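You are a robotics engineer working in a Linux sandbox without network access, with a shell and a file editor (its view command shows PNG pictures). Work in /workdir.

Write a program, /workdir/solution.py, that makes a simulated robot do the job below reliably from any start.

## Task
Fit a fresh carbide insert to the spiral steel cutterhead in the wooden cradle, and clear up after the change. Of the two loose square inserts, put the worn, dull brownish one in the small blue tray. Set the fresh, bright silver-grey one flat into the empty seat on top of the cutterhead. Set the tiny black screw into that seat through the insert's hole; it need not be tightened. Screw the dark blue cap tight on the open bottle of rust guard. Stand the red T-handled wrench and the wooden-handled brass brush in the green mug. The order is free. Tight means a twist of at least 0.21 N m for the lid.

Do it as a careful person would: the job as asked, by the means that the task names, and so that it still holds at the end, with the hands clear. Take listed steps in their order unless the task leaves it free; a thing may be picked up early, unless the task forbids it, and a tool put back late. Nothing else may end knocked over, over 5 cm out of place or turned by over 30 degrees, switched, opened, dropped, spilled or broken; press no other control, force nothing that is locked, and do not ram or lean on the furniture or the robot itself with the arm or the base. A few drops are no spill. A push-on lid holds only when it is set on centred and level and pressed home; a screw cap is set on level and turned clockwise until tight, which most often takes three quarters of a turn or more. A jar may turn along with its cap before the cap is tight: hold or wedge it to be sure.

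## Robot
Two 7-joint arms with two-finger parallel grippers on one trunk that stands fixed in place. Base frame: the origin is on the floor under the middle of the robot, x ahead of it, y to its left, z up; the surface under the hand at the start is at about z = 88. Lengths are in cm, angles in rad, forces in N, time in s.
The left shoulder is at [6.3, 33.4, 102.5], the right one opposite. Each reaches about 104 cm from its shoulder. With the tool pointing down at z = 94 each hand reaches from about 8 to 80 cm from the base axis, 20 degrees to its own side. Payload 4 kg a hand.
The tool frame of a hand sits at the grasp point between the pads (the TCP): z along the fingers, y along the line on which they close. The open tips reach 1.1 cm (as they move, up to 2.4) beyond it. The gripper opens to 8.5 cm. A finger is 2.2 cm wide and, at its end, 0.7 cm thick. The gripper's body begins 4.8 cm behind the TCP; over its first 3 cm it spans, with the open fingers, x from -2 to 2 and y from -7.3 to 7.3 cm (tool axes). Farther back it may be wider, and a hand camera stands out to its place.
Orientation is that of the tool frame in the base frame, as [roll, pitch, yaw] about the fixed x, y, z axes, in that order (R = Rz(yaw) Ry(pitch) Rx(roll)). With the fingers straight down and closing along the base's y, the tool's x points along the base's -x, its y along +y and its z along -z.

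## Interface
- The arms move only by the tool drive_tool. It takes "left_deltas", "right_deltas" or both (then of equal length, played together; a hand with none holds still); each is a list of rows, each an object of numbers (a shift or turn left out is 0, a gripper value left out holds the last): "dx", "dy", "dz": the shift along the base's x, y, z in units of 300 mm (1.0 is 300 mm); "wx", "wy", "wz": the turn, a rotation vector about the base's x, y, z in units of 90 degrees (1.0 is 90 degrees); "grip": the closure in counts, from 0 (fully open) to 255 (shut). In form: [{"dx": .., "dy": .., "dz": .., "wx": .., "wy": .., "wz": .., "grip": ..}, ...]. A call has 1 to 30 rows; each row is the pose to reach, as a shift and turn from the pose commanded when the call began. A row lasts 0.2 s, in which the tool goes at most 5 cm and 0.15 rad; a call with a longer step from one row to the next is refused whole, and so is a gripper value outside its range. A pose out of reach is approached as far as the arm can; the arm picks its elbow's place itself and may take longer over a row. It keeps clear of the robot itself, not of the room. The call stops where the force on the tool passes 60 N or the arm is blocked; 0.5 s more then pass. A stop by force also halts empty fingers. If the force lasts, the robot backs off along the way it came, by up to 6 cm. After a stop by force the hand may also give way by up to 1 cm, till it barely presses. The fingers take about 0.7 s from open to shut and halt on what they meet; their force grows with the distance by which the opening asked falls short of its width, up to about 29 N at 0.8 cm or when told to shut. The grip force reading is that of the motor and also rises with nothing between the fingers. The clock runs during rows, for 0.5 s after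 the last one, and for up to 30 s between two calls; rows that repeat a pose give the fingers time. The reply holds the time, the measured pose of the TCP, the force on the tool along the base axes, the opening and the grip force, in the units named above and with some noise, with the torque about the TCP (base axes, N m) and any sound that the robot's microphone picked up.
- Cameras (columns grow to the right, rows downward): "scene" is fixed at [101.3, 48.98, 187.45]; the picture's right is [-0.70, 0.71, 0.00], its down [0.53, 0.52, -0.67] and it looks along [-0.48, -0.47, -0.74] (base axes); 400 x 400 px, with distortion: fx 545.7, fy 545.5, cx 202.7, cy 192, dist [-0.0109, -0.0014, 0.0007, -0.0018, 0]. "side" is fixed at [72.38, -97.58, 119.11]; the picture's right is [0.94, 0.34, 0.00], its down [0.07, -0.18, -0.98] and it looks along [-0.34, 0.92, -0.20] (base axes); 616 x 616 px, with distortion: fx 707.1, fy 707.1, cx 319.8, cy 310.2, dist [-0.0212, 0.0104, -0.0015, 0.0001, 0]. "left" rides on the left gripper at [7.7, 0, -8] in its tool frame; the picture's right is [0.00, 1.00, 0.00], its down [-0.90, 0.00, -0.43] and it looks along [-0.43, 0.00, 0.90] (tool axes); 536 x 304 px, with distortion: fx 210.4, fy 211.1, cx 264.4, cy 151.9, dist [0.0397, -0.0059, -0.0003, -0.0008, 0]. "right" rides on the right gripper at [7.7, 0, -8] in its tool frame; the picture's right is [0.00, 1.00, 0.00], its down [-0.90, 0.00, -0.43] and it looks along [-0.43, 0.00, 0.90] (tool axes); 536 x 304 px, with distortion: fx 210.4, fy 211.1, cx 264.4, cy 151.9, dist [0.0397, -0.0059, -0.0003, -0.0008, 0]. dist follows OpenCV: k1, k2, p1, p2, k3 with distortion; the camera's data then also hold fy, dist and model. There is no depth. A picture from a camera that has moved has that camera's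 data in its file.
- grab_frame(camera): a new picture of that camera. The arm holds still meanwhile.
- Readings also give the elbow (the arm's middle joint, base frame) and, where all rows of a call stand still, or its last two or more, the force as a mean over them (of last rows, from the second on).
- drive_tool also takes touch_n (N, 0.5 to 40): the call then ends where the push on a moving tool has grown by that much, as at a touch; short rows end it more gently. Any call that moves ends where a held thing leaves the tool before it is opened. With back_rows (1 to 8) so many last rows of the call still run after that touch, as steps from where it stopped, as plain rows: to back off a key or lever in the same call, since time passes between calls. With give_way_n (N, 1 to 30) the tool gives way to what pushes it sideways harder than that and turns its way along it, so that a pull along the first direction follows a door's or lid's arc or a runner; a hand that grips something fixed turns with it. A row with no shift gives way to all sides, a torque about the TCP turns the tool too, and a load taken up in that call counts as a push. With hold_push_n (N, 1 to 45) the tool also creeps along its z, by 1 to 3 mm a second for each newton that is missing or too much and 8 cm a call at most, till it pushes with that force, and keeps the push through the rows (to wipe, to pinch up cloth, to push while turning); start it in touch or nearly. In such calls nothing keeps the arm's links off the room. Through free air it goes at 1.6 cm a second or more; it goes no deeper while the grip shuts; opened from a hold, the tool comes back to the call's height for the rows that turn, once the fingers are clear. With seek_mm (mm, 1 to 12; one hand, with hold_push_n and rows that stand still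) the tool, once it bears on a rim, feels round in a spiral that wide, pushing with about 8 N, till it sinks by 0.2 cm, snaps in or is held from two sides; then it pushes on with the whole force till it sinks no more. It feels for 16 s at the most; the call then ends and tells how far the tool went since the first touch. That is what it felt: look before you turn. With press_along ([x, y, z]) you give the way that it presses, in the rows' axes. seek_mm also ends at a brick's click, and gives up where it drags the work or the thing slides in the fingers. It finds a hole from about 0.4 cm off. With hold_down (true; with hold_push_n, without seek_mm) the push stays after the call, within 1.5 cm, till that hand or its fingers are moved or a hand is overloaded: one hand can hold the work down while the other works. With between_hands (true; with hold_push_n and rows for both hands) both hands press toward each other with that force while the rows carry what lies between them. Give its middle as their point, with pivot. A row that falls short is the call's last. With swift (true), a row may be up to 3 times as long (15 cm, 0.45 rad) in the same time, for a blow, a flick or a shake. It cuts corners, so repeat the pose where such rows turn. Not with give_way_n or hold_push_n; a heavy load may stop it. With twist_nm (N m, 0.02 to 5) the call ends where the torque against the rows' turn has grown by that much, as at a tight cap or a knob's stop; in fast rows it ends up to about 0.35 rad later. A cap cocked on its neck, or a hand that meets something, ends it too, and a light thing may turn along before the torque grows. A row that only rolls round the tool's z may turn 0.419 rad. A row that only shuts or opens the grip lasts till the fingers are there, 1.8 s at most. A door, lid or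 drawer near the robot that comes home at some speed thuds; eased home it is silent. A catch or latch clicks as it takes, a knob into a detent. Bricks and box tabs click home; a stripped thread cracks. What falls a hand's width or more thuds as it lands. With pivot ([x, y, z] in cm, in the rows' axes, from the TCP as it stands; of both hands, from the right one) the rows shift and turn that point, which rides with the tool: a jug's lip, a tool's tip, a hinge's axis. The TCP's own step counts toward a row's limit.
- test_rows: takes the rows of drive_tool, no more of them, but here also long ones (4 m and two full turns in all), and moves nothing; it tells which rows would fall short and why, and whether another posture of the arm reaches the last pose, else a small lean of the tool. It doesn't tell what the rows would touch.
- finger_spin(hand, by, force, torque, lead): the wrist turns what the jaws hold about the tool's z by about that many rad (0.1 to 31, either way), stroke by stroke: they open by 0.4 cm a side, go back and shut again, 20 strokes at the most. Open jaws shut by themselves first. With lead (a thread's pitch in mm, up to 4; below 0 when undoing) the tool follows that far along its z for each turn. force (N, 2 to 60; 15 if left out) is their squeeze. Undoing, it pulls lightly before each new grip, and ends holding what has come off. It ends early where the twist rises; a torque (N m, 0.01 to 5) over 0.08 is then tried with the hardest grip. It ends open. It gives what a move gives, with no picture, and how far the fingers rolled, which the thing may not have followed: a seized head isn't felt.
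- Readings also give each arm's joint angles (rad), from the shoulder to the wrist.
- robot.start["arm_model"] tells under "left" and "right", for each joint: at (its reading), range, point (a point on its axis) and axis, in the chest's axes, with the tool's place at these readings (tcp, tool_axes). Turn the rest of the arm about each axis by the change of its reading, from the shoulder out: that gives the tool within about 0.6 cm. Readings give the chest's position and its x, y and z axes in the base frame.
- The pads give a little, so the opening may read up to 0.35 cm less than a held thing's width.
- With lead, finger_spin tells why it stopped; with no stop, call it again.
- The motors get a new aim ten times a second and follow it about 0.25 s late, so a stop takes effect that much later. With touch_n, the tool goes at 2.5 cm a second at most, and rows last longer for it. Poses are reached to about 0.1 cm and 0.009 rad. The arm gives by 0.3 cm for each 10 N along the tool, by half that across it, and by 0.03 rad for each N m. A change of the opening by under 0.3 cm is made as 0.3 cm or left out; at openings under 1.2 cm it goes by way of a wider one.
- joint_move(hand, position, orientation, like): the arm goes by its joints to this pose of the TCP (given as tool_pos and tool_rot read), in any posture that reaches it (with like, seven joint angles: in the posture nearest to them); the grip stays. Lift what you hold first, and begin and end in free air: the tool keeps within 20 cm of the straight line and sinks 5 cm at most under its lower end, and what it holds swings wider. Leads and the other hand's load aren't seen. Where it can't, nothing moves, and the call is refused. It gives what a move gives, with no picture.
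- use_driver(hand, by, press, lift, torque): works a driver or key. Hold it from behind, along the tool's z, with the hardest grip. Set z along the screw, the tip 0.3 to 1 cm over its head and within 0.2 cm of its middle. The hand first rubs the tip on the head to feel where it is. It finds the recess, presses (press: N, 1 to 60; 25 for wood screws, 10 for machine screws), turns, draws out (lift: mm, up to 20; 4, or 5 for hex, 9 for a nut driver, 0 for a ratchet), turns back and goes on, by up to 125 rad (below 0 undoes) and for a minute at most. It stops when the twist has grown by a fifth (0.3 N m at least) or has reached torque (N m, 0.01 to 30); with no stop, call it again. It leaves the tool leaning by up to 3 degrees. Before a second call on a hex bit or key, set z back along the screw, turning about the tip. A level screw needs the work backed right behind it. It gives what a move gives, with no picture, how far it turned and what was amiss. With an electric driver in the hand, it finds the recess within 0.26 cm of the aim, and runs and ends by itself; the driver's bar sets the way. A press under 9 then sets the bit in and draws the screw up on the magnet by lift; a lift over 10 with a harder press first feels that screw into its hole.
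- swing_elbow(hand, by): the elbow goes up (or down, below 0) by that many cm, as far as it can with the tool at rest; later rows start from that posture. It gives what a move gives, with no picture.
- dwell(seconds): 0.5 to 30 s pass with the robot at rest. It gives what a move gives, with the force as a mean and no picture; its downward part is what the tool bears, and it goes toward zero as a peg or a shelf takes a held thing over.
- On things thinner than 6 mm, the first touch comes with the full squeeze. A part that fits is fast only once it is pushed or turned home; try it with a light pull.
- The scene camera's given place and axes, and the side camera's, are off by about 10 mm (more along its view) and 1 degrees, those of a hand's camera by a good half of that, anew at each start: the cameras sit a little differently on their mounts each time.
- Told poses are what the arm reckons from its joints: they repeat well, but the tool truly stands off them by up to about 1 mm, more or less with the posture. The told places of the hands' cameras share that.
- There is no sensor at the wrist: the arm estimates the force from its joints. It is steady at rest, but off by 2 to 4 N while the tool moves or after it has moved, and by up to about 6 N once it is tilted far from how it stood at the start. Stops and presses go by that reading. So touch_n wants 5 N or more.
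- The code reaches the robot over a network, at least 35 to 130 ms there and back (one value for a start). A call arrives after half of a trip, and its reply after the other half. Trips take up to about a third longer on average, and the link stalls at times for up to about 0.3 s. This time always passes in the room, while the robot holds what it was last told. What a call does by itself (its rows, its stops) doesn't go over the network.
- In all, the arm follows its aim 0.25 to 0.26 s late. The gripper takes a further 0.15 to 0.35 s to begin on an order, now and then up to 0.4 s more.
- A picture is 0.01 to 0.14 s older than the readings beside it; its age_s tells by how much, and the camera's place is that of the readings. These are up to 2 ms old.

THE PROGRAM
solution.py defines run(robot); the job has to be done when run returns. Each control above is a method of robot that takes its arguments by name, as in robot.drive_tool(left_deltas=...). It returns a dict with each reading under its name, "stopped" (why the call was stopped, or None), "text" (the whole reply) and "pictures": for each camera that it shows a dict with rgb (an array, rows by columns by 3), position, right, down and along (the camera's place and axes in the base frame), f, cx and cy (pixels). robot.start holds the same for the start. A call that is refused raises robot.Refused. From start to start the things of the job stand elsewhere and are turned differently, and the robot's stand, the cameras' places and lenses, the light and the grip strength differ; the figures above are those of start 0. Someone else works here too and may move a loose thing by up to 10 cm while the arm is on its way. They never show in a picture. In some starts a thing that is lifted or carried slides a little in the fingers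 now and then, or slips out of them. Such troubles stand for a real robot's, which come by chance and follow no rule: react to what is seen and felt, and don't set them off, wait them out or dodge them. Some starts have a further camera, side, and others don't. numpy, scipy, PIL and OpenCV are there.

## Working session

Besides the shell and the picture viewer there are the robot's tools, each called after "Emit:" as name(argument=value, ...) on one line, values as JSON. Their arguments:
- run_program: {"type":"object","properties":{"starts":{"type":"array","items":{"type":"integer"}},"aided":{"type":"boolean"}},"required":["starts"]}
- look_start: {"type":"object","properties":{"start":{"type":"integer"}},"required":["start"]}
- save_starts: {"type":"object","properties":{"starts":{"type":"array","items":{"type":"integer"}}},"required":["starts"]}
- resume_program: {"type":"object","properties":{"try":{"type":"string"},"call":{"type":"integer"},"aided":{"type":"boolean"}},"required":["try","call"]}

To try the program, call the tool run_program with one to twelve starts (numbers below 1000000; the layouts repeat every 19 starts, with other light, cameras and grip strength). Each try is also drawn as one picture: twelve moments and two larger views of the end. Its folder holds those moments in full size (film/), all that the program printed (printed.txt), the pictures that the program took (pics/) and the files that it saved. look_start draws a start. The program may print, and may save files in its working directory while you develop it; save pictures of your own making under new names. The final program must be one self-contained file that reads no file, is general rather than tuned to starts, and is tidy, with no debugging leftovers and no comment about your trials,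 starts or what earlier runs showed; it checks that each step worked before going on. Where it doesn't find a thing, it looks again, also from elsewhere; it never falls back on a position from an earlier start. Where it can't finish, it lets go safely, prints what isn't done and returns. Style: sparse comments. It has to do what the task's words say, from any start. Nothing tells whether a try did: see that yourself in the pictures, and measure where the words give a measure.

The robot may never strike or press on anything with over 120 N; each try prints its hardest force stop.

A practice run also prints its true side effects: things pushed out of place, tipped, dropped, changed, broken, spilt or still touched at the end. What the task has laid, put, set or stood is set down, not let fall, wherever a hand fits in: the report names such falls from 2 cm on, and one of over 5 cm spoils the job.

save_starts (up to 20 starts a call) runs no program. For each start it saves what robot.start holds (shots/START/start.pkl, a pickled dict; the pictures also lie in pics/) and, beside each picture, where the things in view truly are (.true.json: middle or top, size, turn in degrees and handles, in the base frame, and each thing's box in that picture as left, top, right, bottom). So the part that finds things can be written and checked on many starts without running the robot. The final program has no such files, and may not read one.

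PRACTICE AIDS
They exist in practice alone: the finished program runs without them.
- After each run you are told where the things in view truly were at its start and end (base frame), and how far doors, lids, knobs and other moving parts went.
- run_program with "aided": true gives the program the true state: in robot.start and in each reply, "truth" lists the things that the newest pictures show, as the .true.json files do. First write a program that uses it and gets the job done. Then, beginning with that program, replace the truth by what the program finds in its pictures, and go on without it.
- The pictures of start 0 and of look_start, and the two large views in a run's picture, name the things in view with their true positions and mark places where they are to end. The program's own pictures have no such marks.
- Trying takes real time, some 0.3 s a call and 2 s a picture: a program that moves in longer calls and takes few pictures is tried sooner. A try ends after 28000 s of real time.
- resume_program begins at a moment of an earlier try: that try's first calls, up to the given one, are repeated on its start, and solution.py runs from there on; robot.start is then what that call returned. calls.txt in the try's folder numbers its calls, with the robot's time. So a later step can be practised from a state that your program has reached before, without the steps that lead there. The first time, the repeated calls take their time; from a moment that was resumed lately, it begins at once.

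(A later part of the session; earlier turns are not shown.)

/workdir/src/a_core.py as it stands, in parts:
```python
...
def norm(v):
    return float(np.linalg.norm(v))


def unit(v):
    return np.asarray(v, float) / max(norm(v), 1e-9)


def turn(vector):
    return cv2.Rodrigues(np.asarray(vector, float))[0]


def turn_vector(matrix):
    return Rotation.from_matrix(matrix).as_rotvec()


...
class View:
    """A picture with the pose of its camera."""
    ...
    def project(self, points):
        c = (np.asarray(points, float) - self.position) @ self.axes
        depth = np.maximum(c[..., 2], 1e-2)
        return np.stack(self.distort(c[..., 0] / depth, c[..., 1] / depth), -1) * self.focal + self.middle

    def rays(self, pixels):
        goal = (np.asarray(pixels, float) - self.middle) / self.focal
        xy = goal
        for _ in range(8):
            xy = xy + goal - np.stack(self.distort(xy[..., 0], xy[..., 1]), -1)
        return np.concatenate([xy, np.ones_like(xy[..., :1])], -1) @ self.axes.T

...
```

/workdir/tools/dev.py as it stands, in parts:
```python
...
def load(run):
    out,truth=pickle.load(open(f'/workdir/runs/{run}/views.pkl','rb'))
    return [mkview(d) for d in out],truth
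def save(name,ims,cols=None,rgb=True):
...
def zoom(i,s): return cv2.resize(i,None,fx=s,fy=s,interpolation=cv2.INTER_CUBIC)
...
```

View /workdir/view/a.png

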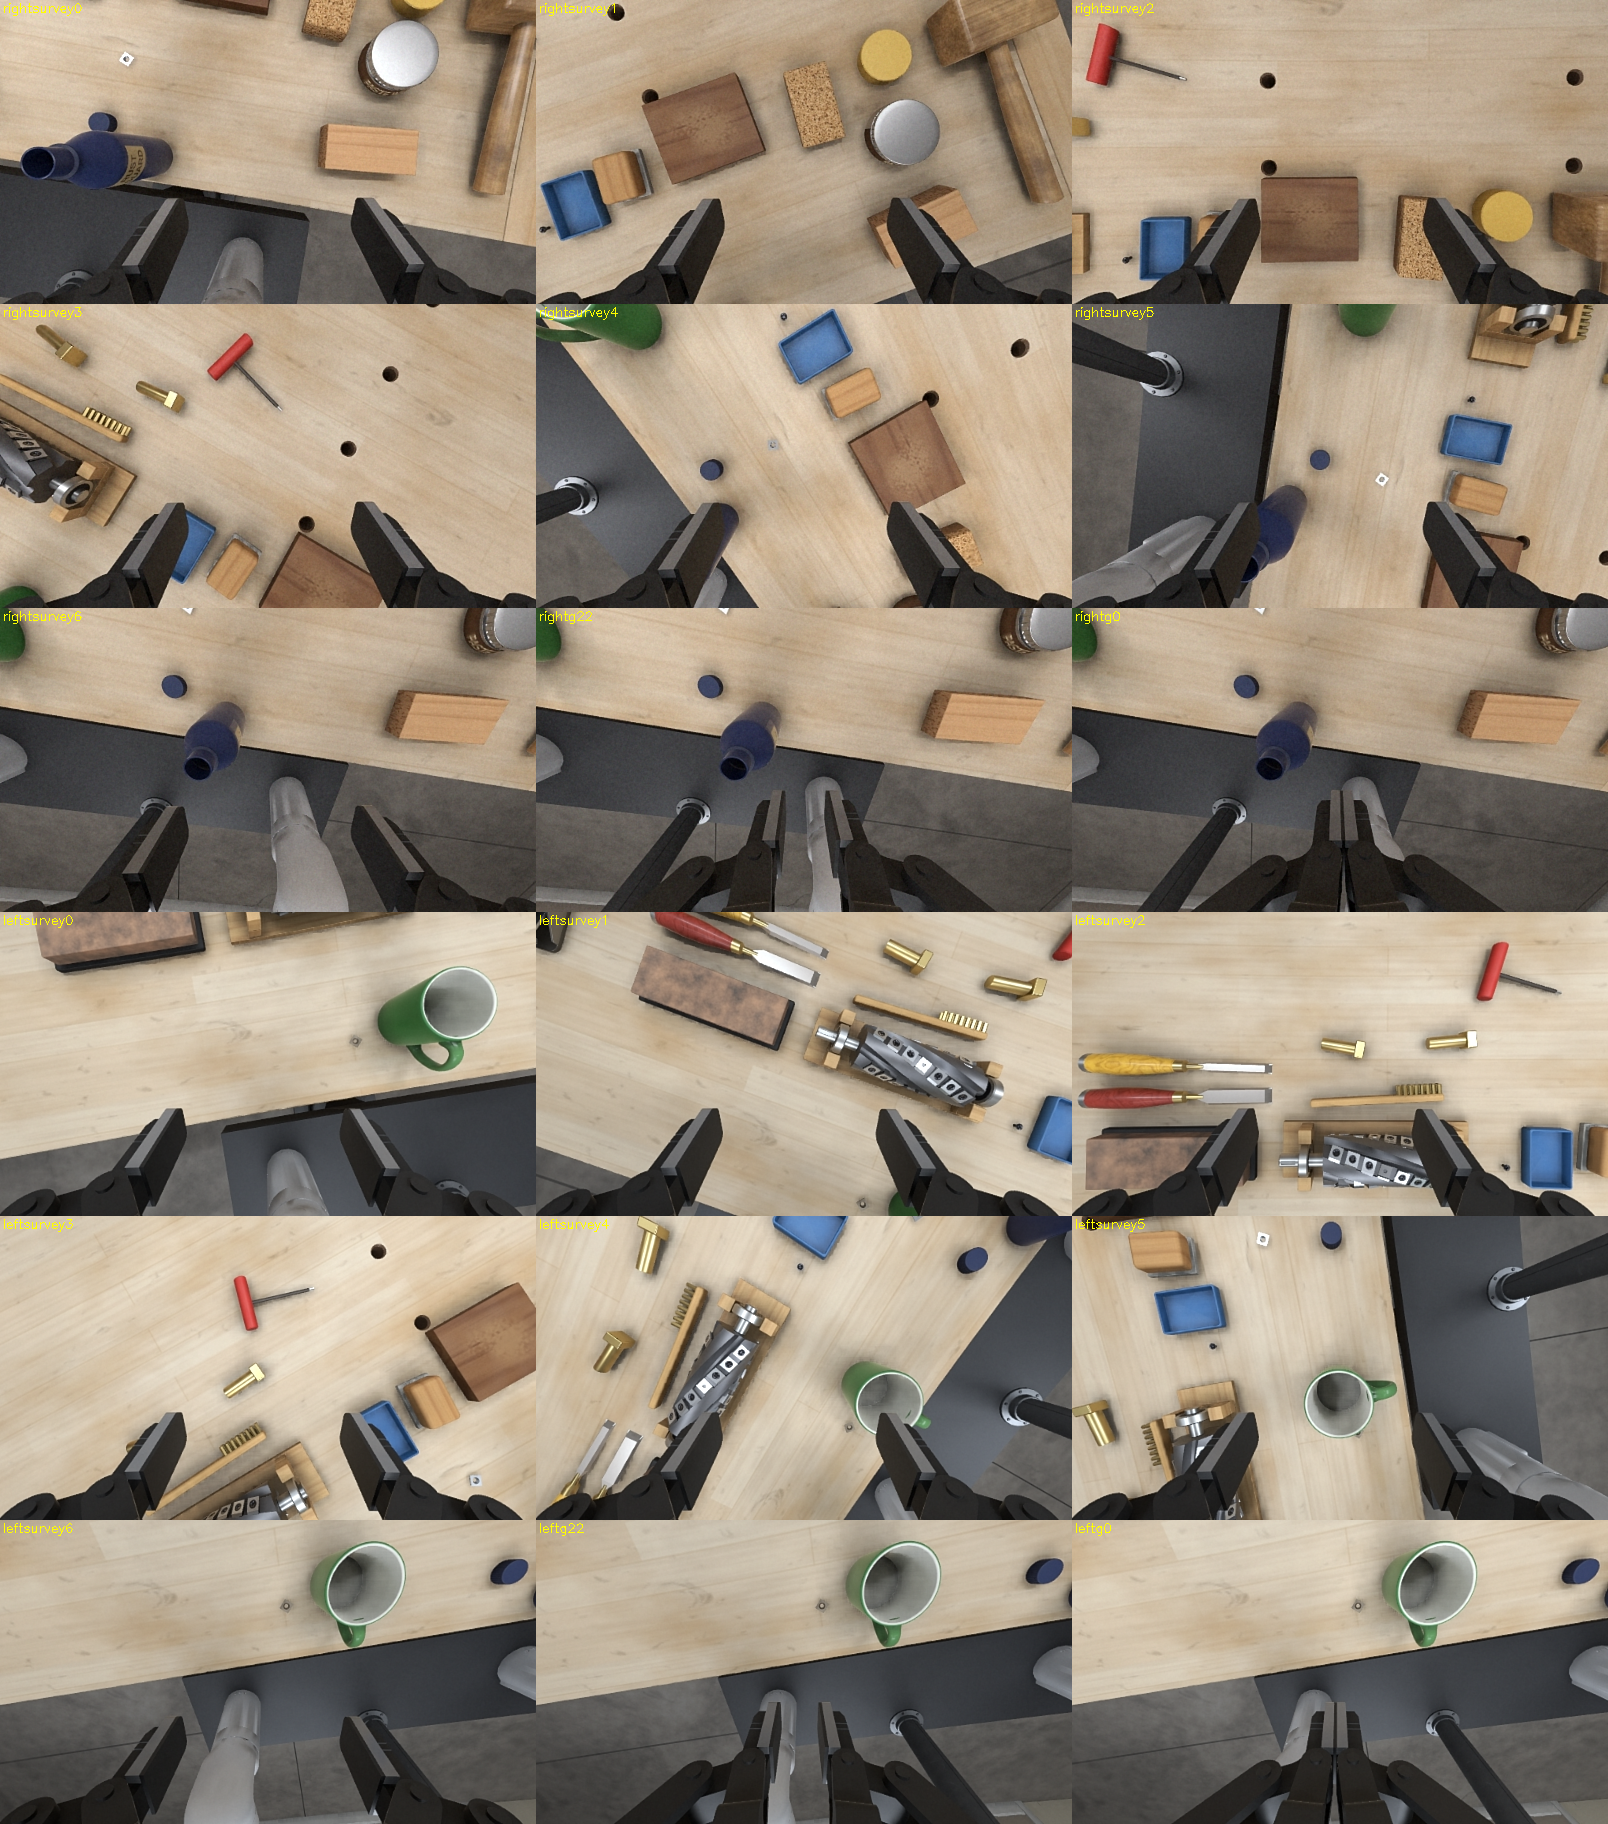

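View /workdir/view/b.png

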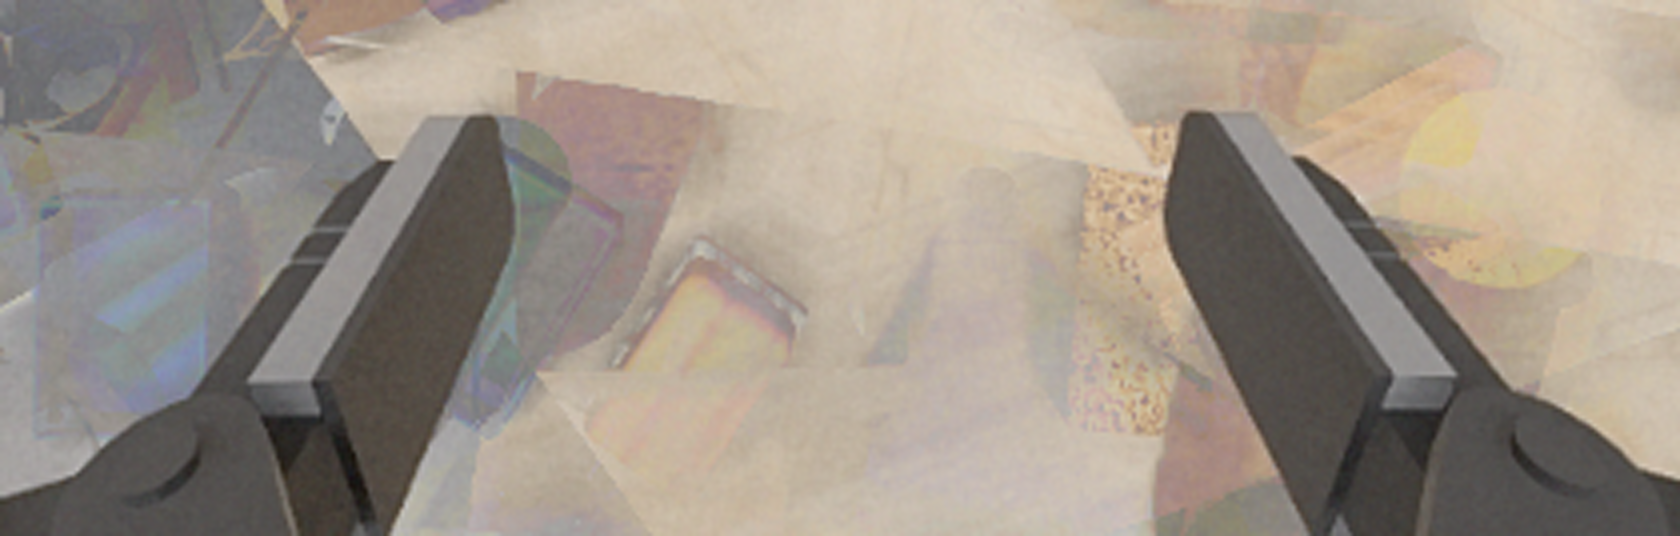

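```bash
cd /workdir; cat > tools/cal.py <<'E'
from dev import *
def remount(v,m):
    p,R=v.tool; v.position=p+R@m[0]; v.axes=R@m[1]
def mount_of(v):
    p,R=v.tool; return R.T@(v.position-p),R.T@v.axes
def hand_mask(v):
    # pixels covered by the gripper, generous
    m=np.full(v.rgb.shape[:2],255,np.uint8)
    h=v.opening/2
    p,R=v.tool
    for s in (1,-1):
        for box in ([(-1.6,1.7),(h-0.6,h+1.9),(-3,2.2 if h>3.5 else 3.1)],[(-2.3,2.6),(0,h+3.8),(-7,-1.8)]):
            P=np.array([[x,s*y,z] for x in box[0] for y in box[1] for z in box[2]])
            cv2.fillConvexPoly(m,cv2.convexHull(np.clip(v.project(P@R.T+p),-2000,2000).astype(np.int32)),0)
    return m
def ortho(v,x0,x1,y0,y1,res,z,img=None):
    X,Y=np.meshgrid(np.arange(x0,x1,res),np.arange(y0,y1,res),indexing='ij')
    uv=v.project(np.dstack([X,Y,np.full_like(X,z)])).astype(np.float32)
    return cv2.remap(v.rgb if img is None else img,uv[...,0],uv[...,1],cv2.INTER_CUBIC),cv2.remap(hand_mask(v),uv[...,0],uv[...,1],cv2.INTER_NEAREST)
def ties(vs,z,reach):
    res=0.15;x0,y0=18,-70
    O=[]
    for v in vs:
        g=np.log(cv2.cvtColor(v.rgb,cv2.COLOR_RGB2GRAY).astype(np.float32)+10)
        o,m=ortho(v,x0,95,y0,70,res,z,g)
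        o=cv2.GaussianBlur(o,(0,0),0.9)-cv2.GaussianBlur(o,(0,0),4)
        O.append((o,cv2.erode(m,np.ones((41,41),np.uint8))))
    T=[];h=12
    for i in range(len(vs)):
        o,m=O[i]
        oc=np.clip(o,-0.03,0.03)
        pts=cv2.goodFeaturesToTrack(oc,250,0.01,14,mask=m,blockSize=13)
        if pts is None: continue
        for j in range(i+1,len(vs)):
            o2,m2=O[j]
            for c,r in pts[:,0].astype(int):
                if not m2[r,c] or min(r,c,o.shape[0]-r-1,o.shape[1]-c-1)<h+reach: continue
                t=o[r-h:r+h+1,c-h:c+h+1]
                s=cv2.matchTemplate(o2[r-h-reach:r+h+reach+1,c-h-reach:c+h+reach+1],t,cv2.TM_CCOEFF_NORMED)
                _,best,_,(a,b)=cv2.minMaxLoc(s)
                if best<0.55 or min(a,b)<1 or max(a,b)>2*reach-1: continue
                n=s[b-1:b+2,a-1:a+2]
                g=np.array([n[2,1]-n[0,1],n[1,2]-n[1,0]])/2
                cr=(n[2,2]+n[0,0]-n[0,2]-n[2,0])/4
                H=-np.array([[n[2,1]+n[0,1]-2*n[1,1],cr],[cr,n[1,2]+n[1,0]-2*n[1,1]]])
                if np.linalg.eigvalsh(H)[0]<0.01: continue
                d=np.array([b-reach,a-reach])+np.linalg.solve(H,g)
                A=np.array([x0+r*res,y0+c*res,z]);B=A+np.r_[d*res,0]
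                T.append((i,j,vs[i].project(A),vs[j].project(B),np.linalg.cholesky(H/0.15).T,t.std()))
    return T
def solve(vs,T,m0,z,scale,fixt=None):
    I=np.array([t[0] for t in T]);J=np.array([t[1] for t in T])
    W=np.array([t[4] for t in T])
    ra=np.array([vs[t[0]].rays(t[2])@vs[t[0]].axes for t in T]); rb=np.array([vs[t[1]].rays(t[3])@vs[t[1]].axes for t in T])
    P=np.array([v.tool[0] for v in vs]);Rs=np.array([v.tool[1] for v in vs])
    def mk(x): return (m0[0]+x[:3] if fixt is None else fixt(m0[1]@turn(x[3:6]))),m0[1]@turn(x[3:6])
    def hit(k,r,m,z):
        c=P[k]+Rs[k]@m[0]; d=np.einsum('nij,nj->ni',Rs[k],r@m[1].T)
        return c+d*((z-c[:,2])/d[:,2])[:,None]
    def f(x):
        m=mk(x); d=(hit(I,ra,m,z+x[6])-hit(J,rb,m,z+x[6]))[:,:2]
        return np.r_[np.einsum('nij,nj->ni',W,d).ravel(),x[:3]*0.01]
    x=np.zeros(7)
    for sc in scale:
        x=least_squares(f,x,loss='cauchy',f_scale=sc,x_scale=[1,1,1,.03,.03,.03,1]).x
    r=f(x)[:-3].reshape(-1,2)
    return mk(x),z+x[6],np.linalg.norm(r,axis=1)
def calibrate(vs):
    m0=mount_of(vs[0]);m=m0;z=88.
    for reach,scale in ((14,(0.5,0.15,0.05)),(4,(0.05,0.025))):
        T=ties(vs,z,reach)
        m,z,r=solve(vs,T,m,z,scale)
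        for v in vs: remount(v,m)
    return m,z,r,m0,T
if __name__=='__main__':
    out={}
    for s in range(6):
        vs,tr=load(f'005_start{s}')
        for side in ('left','right'):
            V=[v for v in vs if v.side==side and v.tag[0]=='s']
            t=time.time()
            m,z,r,m0,T=calibrate(V)
            print(s,side,m[0],m[0]-m0[0],np.degrees(turn_vector(m0[1].T@m[1])),round(z,3),len(r),(r<0.05).sum(),np.median(r).round(3),round(time.time()-t,1))
            out[s,side]=m,z
    pickle.dump(out,open('cal0.pkl','wb'))
E
cd tools; python3 cal.py
```

```text
0 left [ 7.317  0.118 -8.973] [-0.339  0.138 -0.998] [-0.157 -0.241  0.445] 88.124 280 159 0.043 1.1
0 right [ 6.947  0.142 -7.452] [-0.703  0.172  0.538] [-0.196 -0.422  0.085] 88.171 386 162 0.063 1.2
1 left [ 7.781 -0.4   -8.1  ] [ 0.121 -0.39  -0.09 ] [ 0.058 -0.053 -0.321] 88.056 492 231 0.055 1.5
1 right [ 6.961 -0.532 -7.158] [-0.711 -0.487  0.811] [0.259 0.344 0.556] 88.02 480 162 0.072 1.4
2 left [ 7.695  0.145 -7.967] [-0.025  0.091  0.013] [ 0.25  -0.068 -0.167] 87.993 401 198 0.051 1.3
2 right [ 7.415 -0.274 -7.453] [-0.275 -0.321  0.507] [-0.131  0.255  0.337] 88.081 559 134 0.082 1.6
3 left [ 7.566  0.381 -9.302] [-0.134  0.358 -1.362] [-0.265 -0.415  0.528] 88.115 356 216 0.039 1.3
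3 right [ 7.948  0.891 -8.007] [ 0.284  0.921 -0.062] [-0.743 -0.441  0.206] 88.137 573 271 0.052 1.4
4 left [ 7.606 -0.075 -8.507] [-0.054 -0.056 -0.517] [0.31  0.159 0.048] 88.023 629 184 0.077 1.6
4 right [ 8.057  0.308 -8.855] [ 0.373  0.363 -0.899] [-0.447  0.306 -0.048] 87.979 573 147 0.091 1.6
5 left [ 7.111 -0.012 -7.462] [-0.56  -0.046  0.486] [ 0.356  0.756 -0.237] 87.84 387 118 0.077 1.2
5 right [ 7.417  0.145 -7.287] [-0.227  0.128  0.638] [ 0.045 -0.047 -0.033] 87.804 582 169 0.078 1.6
```

```bash
cd /workdir; cat > tools/fing.py <<'E'
from cal import *
def samp(img,uv):
    uv=np.asarray(uv,np.float32); sh=uv.shape[:-1]
    from scipy.ndimage import map_coordinates
    return map_coordinates(img,[uv[...,1].ravel(),uv[...,0].ravel()],order=1,mode='nearest').reshape(sh)
PAR=dict(tip=1.08,half=4.265,back=-1.1,e3=0.0,e4=0.11,e5=0.74,front=1.1,L=3.75,r=0.5)
def model(P,w=8.53):
    h=w/2+P['half']-4.265; tip=P['tip']+math.sqrt(5.75**2-(w/2-0.57)**2)-4.4
    pts=[];dirs=[];kind=[]
    # dir: step toward the brighter side, and tangent
    for s in (1,-1):
        def add(k,a,b,n,d):
            a,b=np.array(a,float),np.array(b,float)
            for f in np.linspace(0,1,n):
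                pts.append((a+(b-a)*f)*[1,s,1]);dirs.append((np.array(d)*[1,s,1],unit(b-a)*[1,s,1]));kind.append(k)
        add(1,(P['back'],h,tip-0.9),(P['back'],h,tip-3.3),30,(0,-1,0))
        add(2,(-0.4,h,tip),(0.4,h,tip),8,(0,-1,0))
        cx,cz=1.1-P['r']+P['r']*0.83+P['e3']*0.83,tip-P['r']+P['r']*0.56+P['e3']*0.56
        add(3,(cx,h+0.15,cz),(cx,h+0.6,cz),6,(1,0,0))
        add(4,(P['front'],h+P['e4'],tip-0.8),(P['front'],h+P['e4'],tip-3.5),20,(0,1,0))
        add(5,(P['front'],h+P['e5'],tip-1.5),(P['front'],h+P['e5'],tip-3.5),15,(0,-1,0))
    d=np.array(dirs)
    return np.array(pts),d[:,0],d[:,1],np.array(kind)
def normals(v,X,D,Tn):
    uv=v.project(X);t=v.project(X+0.01*Tn)-uv;n=np.c_[t[:,1],-t[:,0]];n/=np.linalg.norm(n,axis=1)[:,None]
    return uv,n*np.sign(((v.project(X+0.01*D)-uv)*n).sum(1))[:,None]
def edges(g,uv,n,reach):
    s=np.arange(-reach-2,reach+2.01,0.25)
    pr=samp(g,uv[:,None]+s[None,:,None]*n[:,None])
    from scipy.ndimage import gaussian_filter1d
    d=gaussian_filter1d(pr,2.5,axis=1,order=1)*4
    k=d[:,8:-8].argmax(1)+8;i=np.arange(len(k))
    a,b,c=d[i,k-1],d[i,k],d[i,k+1]
    off=s[k]+0.25*np.clip(0.5*(a-c)/np.minimum(a-2*b+c,-1e-9),-1,1)
    return uv+off[:,None]*n,b
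def toolview(v,m):
    w=View.__new__(View);w.__dict__.update(v.__dict__);w.position,w.axes=m;return w
def fit(v,g,m0,P,use=(1,2,3,4,5),fixR=False):
    X,D,Tn,kind=model(P)
    w=toolview(v,m0)
    uv,n=normals(w,X,D,Tn)
    gs=cv2.GaussianBlur(g,(0,0),2);gx,gy=cv2.Sobel(gs,-1,1,0),cv2.Sobel(gs,-1,0,1)
    k=kind<=3
    a=np.arange(-1.6,1.61,0.16);G=np.stack(np.meshgrid(a,a,a),-1).reshape(-1,3)
    U=w.project(X[k][::2][None]-G[:,None]); N=n[k][::2]; wt=np.where(kind[k][::2]==3,4,1)
    sc=((samp(gx,U)*N[:,0]+samp(gy,U)*N[:,1])*wt).sum(1)
    m=(m0[0]+G[sc.argmax()],m0[1])
    k=np.isin(kind,use)
    for reach in (3,2,1.5):
        uv,n=normals(toolview(v,m),X,D,Tn)
        e,st=edges(g,uv,n,reach)
        ok=(uv[:,1]<300)&(st>2)
        def f(x):
            return np.r_[((toolview(v,(m[0]+x[:3],m[1]@turn(x[3:]))).project(X)-e)*n).sum(1)[ok&k],x[3:]*(1e4 if fixR else 1)]
        x=least_squares(f,np.zeros(6),loss='cauchy',f_scale=0.3,x_scale=[1,1,1,.1,.1,.1]).x
        m=(m[0]+x[:3],m[1]@turn(x[3:]))
    r=((toolview(v,m).project(X)-e)*n).sum(1)
    return m,(e,n,ok,kind,r,st)
if __name__=='__main__':
    cal=pickle.load(open('cal0.pkl','rb'));ims=[];data={}
    for s in range(6):
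        vs,tr=load(f'005_start{s}')
        for side in ('left','right'):
            V=[v for v in vs if v.side==side and v.tag[0]=='s']
            g=np.mean([cv2.cvtColor(v.rgb,cv2.COLOR_RGB2GRAY) for v in V],0).astype(np.float32)
            m0=mount_of(V[0])
            m,(e,n,ok,kind,r,st)=fit(V[0],g,m0,PAR)
            c=cal[s,side][0]
            print(s,side,m[0]-c[0],np.degrees(turn_vector(c[1].T@m[1])),[ '%.2f/%.2f'%(r[ok&(kind==k)].mean(),r[ok&(kind==k)].std()) for k in range(1,6)])
            data[s,side]=(m,e,n,ok)
            im=zoom(np.dstack([255*(g/255)**.6]*3)[170:,100:440],4).astype(np.uint8)
            for u in toolview(V[0],m).project(model(PAR)[0]): cv2.circle(im,tuple(np.round((u-[100,170]+0.5)*4-0.5).astype(int)),1,(255,0,0),-1)
            ims.append(im)
    save('a',ims[:3],1)
    pickle.dump(data,open('fing0.pkl','wb'))
E
cd tools; python3 fing.py
```

```text
0 left [0.127 0.099 0.147] [-0.478 -0.402  0.295] ['-0.09/0.11', '-0.05/0.13', '0.03/0.78', '-0.40/0.26', '-1.71/0.06']
0 right [ 0.125 -0.102  0.117] [-0.032  0.168 -0.195] ['-0.05/0.10', '-0.15/0.09', '0.28/0.28', '-0.61/0.05', '-1.67/0.07']
1 left [ 0.03  -0.058  0.031] [0.232 0.097 0.061] ['-0.07/0.09', '-0.19/0.09', '0.25/0.18', '-0.37/0.10', '-1.71/0.03']
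1 right [ 0.004 -0.024  0.029] [ 0.008  0.112 -0.276] ['-0.06/0.06', '-0.09/0.11', '0.43/0.48', '-0.61/0.15', '-1.70/0.04']
2 left [-0.024 -0.116 -0.083] [ 0.256  0.287 -0.098] ['-0.06/0.10', '-0.09/0.07', '0.25/0.31', '-0.64/0.12', '-1.68/0.06']
2 right [-0.032  0.002  0.014] [0.326 0.002 0.001] ['-0.02/0.10', '-0.14/0.12', '0.19/0.23', '-0.84/0.08', '-1.67/0.08']
3 left [-0.15  -0.153  0.064] [0.448 0.192 0.097] ['-0.04/0.07', '-0.16/0.08', '0.20/0.16', '-0.19/0.07', '-1.69/0.08']
3 right [-0.043 -0.099  0.073] [ 0.38   0.131 -0.002] ['-0.06/0.08', '-0.15/0.09', '0.37/0.46', '-0.38/0.13', '-1.69/0.04']
4 left [ 0.162 -0.046  0.077] [-0.194  0.03   0.064] ['-0.08/0.08', '-0.08/0.08', '0.13/0.18', '-0.49/0.07', '-1.70/0.03']
4 right [ 0.021 -0.069 -0.063] [ 0.082  0.156 -0.021] ['-0.06/0.08', '-0.09/0.11', '0.09/0.13', '-0.61/0.07', '-1.64/0.11']
5 left [ 0.123  0.045 -0.015] [-0.089  0.093 -0.338] ['-0.05/0.09', '-0.12/0.10', '0.18/0.21', '-0.68/0.15', '-1.71/0.03']
5 right [-0.038 -0.039 -0.205] [ 0.11  -0.101  0.284] ['-0.04/0.09', '-0.11/0.11', '0.15/0.20', '-0.76/0.16', '-1.71/0.04']
```

View /workdir/view/a.png

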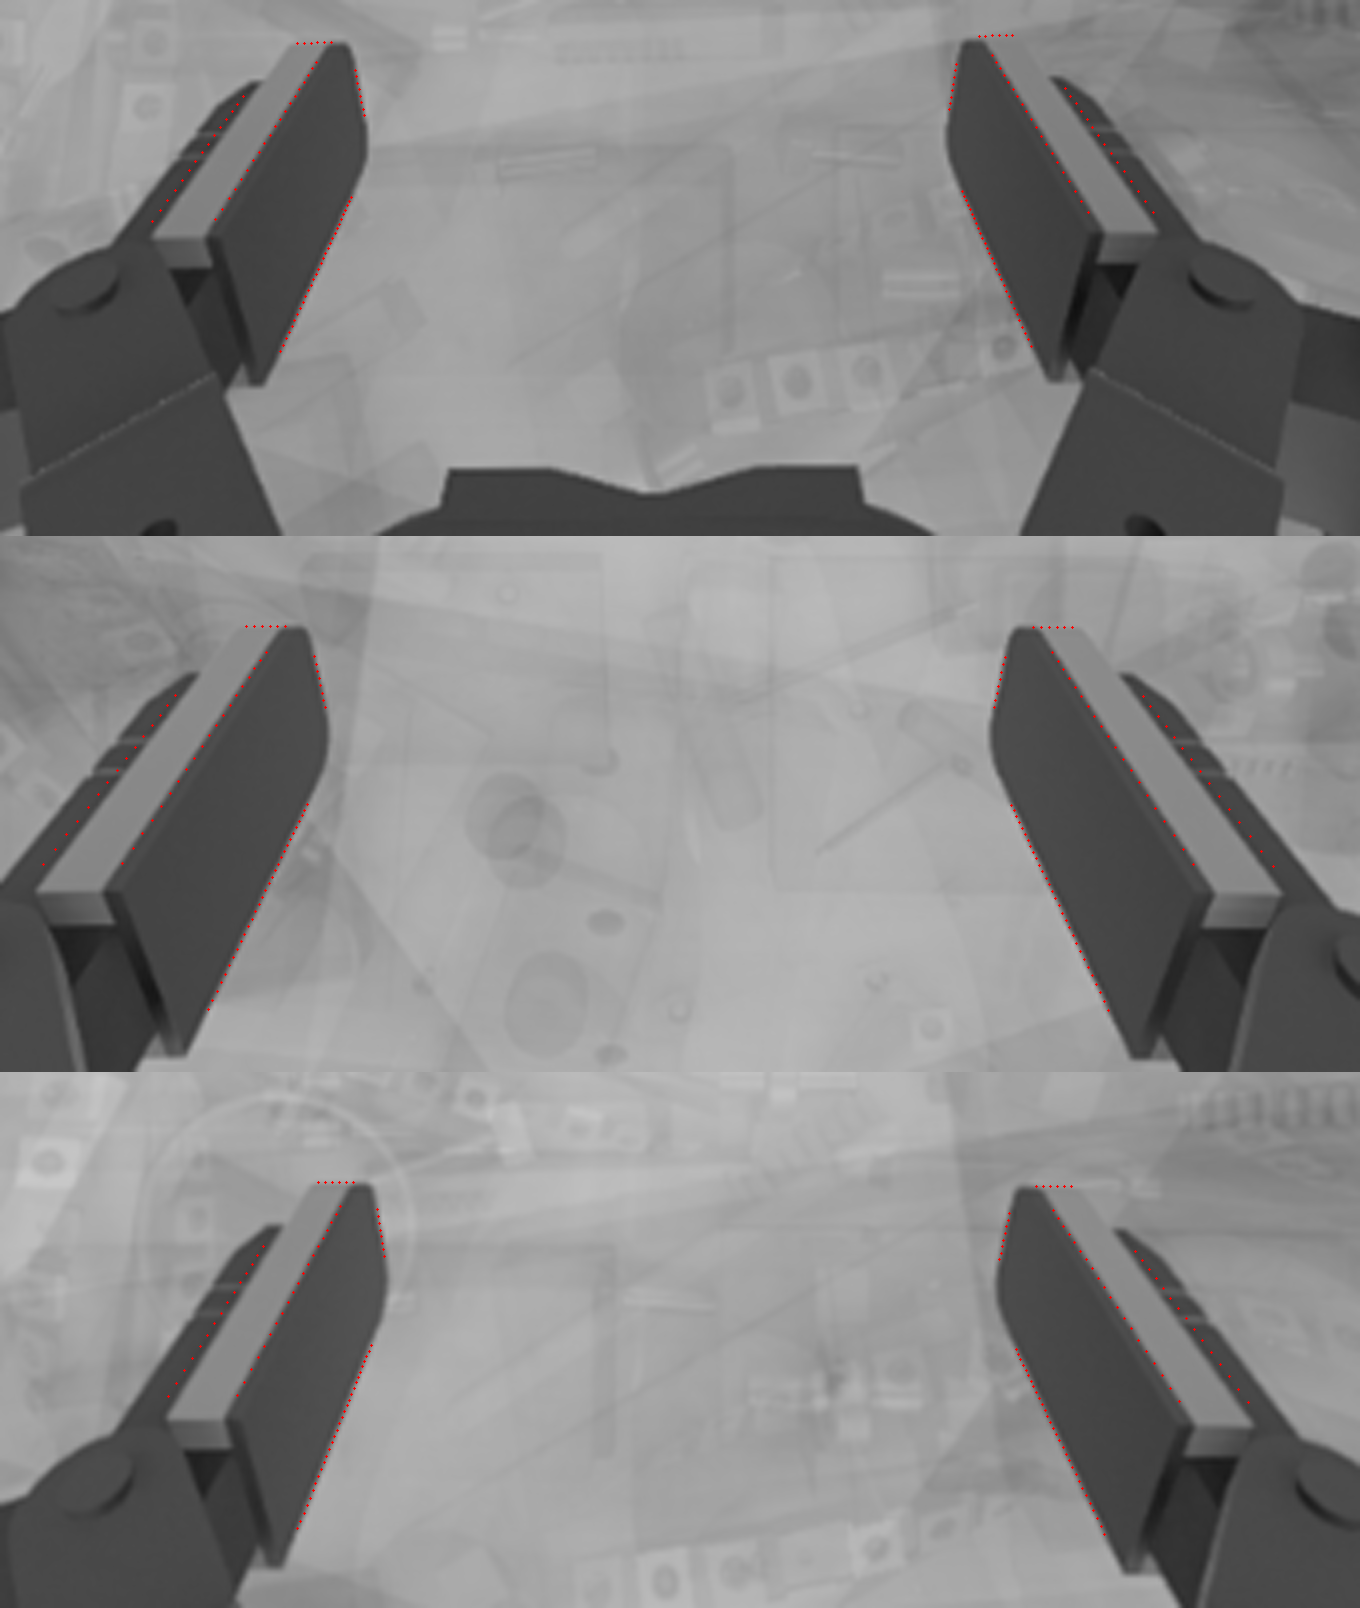

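```bash
cd /workdir && ls -la . src tools runs && cat src/a_core.py
```

```text
.:
total 76
drwxr-xr-x  9 agent agent  4096 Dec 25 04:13 .
drwxr-xr-x 22 root  root   4096 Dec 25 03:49 ..
drwxr-xr-x  2 agent agent  4096 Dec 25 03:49 pics
drwxr-xr-x 11 agent agent  4096 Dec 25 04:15 runs
drwxr-xr-x 21 agent agent  4096 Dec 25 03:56 shots
-rw-r--r--  1 agent agent 11878 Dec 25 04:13 solution.py
drwxr-xr-x  2 agent agent  4096 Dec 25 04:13 src
drwxr-xr-x  3 agent agent  4096 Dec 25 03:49 start0
-rw-r--r--  1 agent agent 28424 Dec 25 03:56 tab.txt
drwxr-xr-x  2 agent agent  4096 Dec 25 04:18 tools
drwxr-xr-x  2 agent agent  4096 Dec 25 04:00 view

runs:
total 44
drwxr-xr-x 11 agent agent 4096 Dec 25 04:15 .
drwxr-xr-x  9 agent agent 4096 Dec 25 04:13 ..
drwxr-xr-x  4 agent agent 4096 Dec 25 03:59 002_start0
drwxr-xr-x  4 agent agent 4096 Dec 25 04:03 003_start0
drwxr-xr-x  4 agent agent 4096 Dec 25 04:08 004_start0
drwxr-xr-x  4 agent agent 4096 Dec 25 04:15 005_start0
drwxr-xr-x  4 agent agent 4096 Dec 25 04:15 005_start1
drwxr-xr-x  4 agent agent 4096 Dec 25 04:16 005_start2
drwxr-xr-x  4 agent agent 4096 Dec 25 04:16 005_start3
drwxr-xr-x  4 agent agent 4096 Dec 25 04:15 005_start4
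drwxr-xr-x  4 agent agent 4096 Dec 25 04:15 005_start5

src:
total 24
drwxr-xr-x 2 agent agent 4096 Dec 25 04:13 .
drwxr-xr-x 9 agent agent 4096 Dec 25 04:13 ..
-rw-r--r-- 1 agent agent 6452 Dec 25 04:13 a_core.py
-rw-r--r-- 1 agent agent 3399 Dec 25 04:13 b_arm.py
-rw-r--r-- 1 agent agent 2027 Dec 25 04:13 x_collect.py

tools:
total 124
drwxr-xr-x 2 agent agent  4096 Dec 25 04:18 .
drwxr-xr-x 9 agent agent  4096 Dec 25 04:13 ..
-rw-r--r-- 1 agent agent  2055 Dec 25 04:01 base.py
-rw-r--r-- 1 agent agent  4160 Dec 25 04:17 cal.py
-rw-r--r-- 1 agent agent  2592 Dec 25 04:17 cal0.pkl
-rw-r--r-- 1 agent agent   659 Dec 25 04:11 cam.py
-rw-r--r-- 1 agent agent  1266 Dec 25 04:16 dev.py
-rw-r--r-- 1 agent agent  3933 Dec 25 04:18 fing.py
-rw-r--r-- 1 agent agent 66196 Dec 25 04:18 fing0.pkl
-rw-r--r-- 1 agent agent   894 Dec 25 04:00 kin.py
-rw-r--r-- 1 agent agent   778 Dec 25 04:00 mont.py
-rw-r--r-- 1 agent agent   315 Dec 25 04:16 t1.py
-rw-r--r-- 1 agent agent   609 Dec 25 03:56 tab.py
-rw-r--r-- 1 agent agent   325 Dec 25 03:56 truth.py
import math

import cv2
import numpy as np
from scipy.optimize import least_squares
from scipy.spatial.transform import Rotation

PI = math.pi
UP = np.array([0.0, 0.0, 1.0])
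DOWN = np.diag([1.0, -1.0, -1.0])
SHUT = 8.53


class Trouble(Exception):
    """A step did not work out."""


def norm(v):
    return float(np.linalg.norm(v))


def unit(v):
    return np.asarray(v, float) / max(norm(v), 1e-9)


def turn(vector):
    return cv2.Rodrigues(np.asarray(vector, float))[0]


def turn_vector(matrix):
    return Rotation.from_matrix(matrix).as_rotvec()


def heading(angle):
    return np.array([math.cos(angle), math.sin(angle), 0.0])


def bearing(v):
    return math.atan2(v[1], v[0])


def wrap(angle, period=2 * PI):
    return (angle + period / 2) % period - period / 2


def at_height(p, z):
    return np.array([p[0], p[1], z], float)


def attitude(yaw, lean=0.0):
    """Tool pointing down with its camera toward yaw, its fingers swung that way by lean."""
    return turn(UP * yaw) @ turn([0, -lean, 0]) @ DOWN


def split_attitude(R):
    axis = np.cross(-UP, R[:, 2])
    swing = unit(axis) * math.atan2(norm(axis), -R[2, 2])
    return swing, bearing((turn(-swing) @ R)[:, 0])


class Chain:
    """Kinematics of one arm."""

    def __init__(self, start, side):
        model = start["arm_model"][side]
        axes, origin = np.array(start["chest axes"], float).T, np.array(start["chest position"], float)
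        self.zero = np.array(model["at"], float)
        self.low, self.high = np.array(model["range"], float).T
        self.points = np.array(model["point"]) @ axes.T + origin
        self.axes = np.array([unit(a) for a in np.array(model["axis"]) @ axes.T])
        self.tcp = axes @ model["tcp"] + origin
        self.tool = Rotation.from_matrix(axes @ np.array(model["tool_axes"]).T).as_matrix()
        tip, self.upright, points, upright_axes = self.forward(np.zeros(7))
        self.shoulder = np.array([*points[0, :2], points[1, 2]])
        self.upper, self.fore = points[3, 2] - points[1, 2], points[5, 2] - points[3, 2]
        self.hand = tip[2] - points[5, 2]
        self.signs = np.sign(upright_axes[:, 1] + upright_axes[:, 2])

    def forward(self, q):
        R, t = np.eye(3), np.zeros(3)
        points, axes = np.empty((7, 3)), np.empty((7, 3))
        for i in range(7):
            points[i], axes[i] = R @ self.points[i] + t, R @ self.axes[i]
            R = R @ turn(self.axes[i] * (q[i] - self.zero[i]))
            t = points[i] - R @ self.points[i]
        return R @ self.tcp + t, R @ self.tool, points, axes

    def slack(self, q):
        return float(np.minimum(q - self.low, self.high - q).min())

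    def posture(self, p, R):
        """Joint angles with the elbow up, or None out of reach."""
        reach = p - self.hand * R[:, 2] - self.shoulder
        bend = (reach @ reach - self.upper ** 2 - self.fore ** 2) / (2 * self.upper * self.fore)
        if abs(bend) >= 1:
            return None
        elbow = math.acos(bend)
        lift = math.atan2(norm(reach[:2]), reach[2]) - math.atan2(
            self.fore * math.sin(elbow), self.upper + self.fore * bend)
        W = (turn(UP * bearing(reach)) @ turn([0, lift + elbow, 0])).T @ R @ self.upright.T
        wrist = [math.atan2(W[1, 2], W[0, 2]), math.acos(np.clip(W[2, 2], -1, 1)), math.atan2(W[2, 1], -W[2, 0])]
        return np.array([bearing(reach), lift, 0, elbow, *wrist]) * self.signs

    def comfort(self, p, R):
        """Least distance (rad) from a joint's end or a singular posture."""
        q = self.posture(p, R)
        return -1.0 if q is None else min(self.slack(q), q[3] - 0.2, abs(q[5]) - 0.15, 2.3 - abs(q[4]))

    def follow(self, q, poses):
        """Joint angles at the end of a path of poses and the least slack on the way."""
        least = PI
        for p, R in poses:
            for _ in range(6):
                tip, tool, points, axes = self.forward(q)
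                miss = np.r_[(p - tip) / 30, cv2.Rodrigues(R @ tool.T)[0].ravel()]
                if norm(miss) < 0.003:
                    break
                J = np.vstack([np.cross(axes, tip - points).T / 30, axes.T])
                q = q + J.T @ np.linalg.solve(J @ J.T + 1e-3 * np.eye(6), miss)
            least = min(least, self.slack(q), 0.5 - 50 * norm(miss))
            if least < -0.2:
                break
        return q, least


def sweep(a, b, way=0, pace=4.0):
    """Poses from a to b; way adds whole turns about the vertical."""
    (s0, y0), (s1, y1) = split_attitude(a[1]), split_attitude(b[1])
    spin = wrap(y1 - y0) + way * 2 * PI
    count = max(1, math.ceil(max(norm(b[0] - a[0]) / pace, (abs(spin) + norm(s1 - s0)) / 0.13)))
    return [(a[0] + (b[0] - a[0]) * f, turn(s0 + (s1 - s0) * f) @ attitude(y0 + spin * f))
            for f in np.arange(1, count + 1) / count]


class View:
    """A picture with the pose of its camera."""

    def __init__(self, picture, position=None, axes=None):
        self.rgb = np.ascontiguousarray(picture["rgb"])
        self.focal = np.array([picture["f"], picture.get("fy", picture["f"])], float)
        self.middle = np.array([picture["cx"], picture["cy"]], float)
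        self.dist = np.array(picture.get("dist", np.zeros(5)), float)
        self.position = np.array(picture["position"], float) if position is None else position
        self.axes = np.array([picture["right"], picture["down"], picture["along"]], float).T if axes is None else axes

    def distort(self, x, y):
        k1, k2, p1, p2, k3 = self.dist
        r2 = np.minimum(x * x + y * y, 3.0)
        gain = 1 + r2 * (k1 + r2 * (k2 + r2 * k3))
        return (x * gain + 2 * p1 * x * y + p2 * (r2 + 2 * x * x),
                y * gain + 2 * p2 * x * y + p1 * (r2 + 2 * y * y))

    def project(self, points):
        c = (np.asarray(points, float) - self.position) @ self.axes
        depth = np.maximum(c[..., 2], 1e-2)
        return np.stack(self.distort(c[..., 0] / depth, c[..., 1] / depth), -1) * self.focal + self.middle

    def rays(self, pixels):
        goal = (np.asarray(pixels, float) - self.middle) / self.focal
        xy = goal
        for _ in range(8):
            xy = xy + goal - np.stack(self.distort(xy[..., 0], xy[..., 1]), -1)
        return np.concatenate([xy, np.ones_like(xy[..., :1])], -1) @ self.axes.T

    def hit(self, pixels, z):
        rays = self.rays(pixels)
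        return self.position + rays * ((z - self.position[2]) / np.minimum(rays[..., 2:], -1e-3))
```

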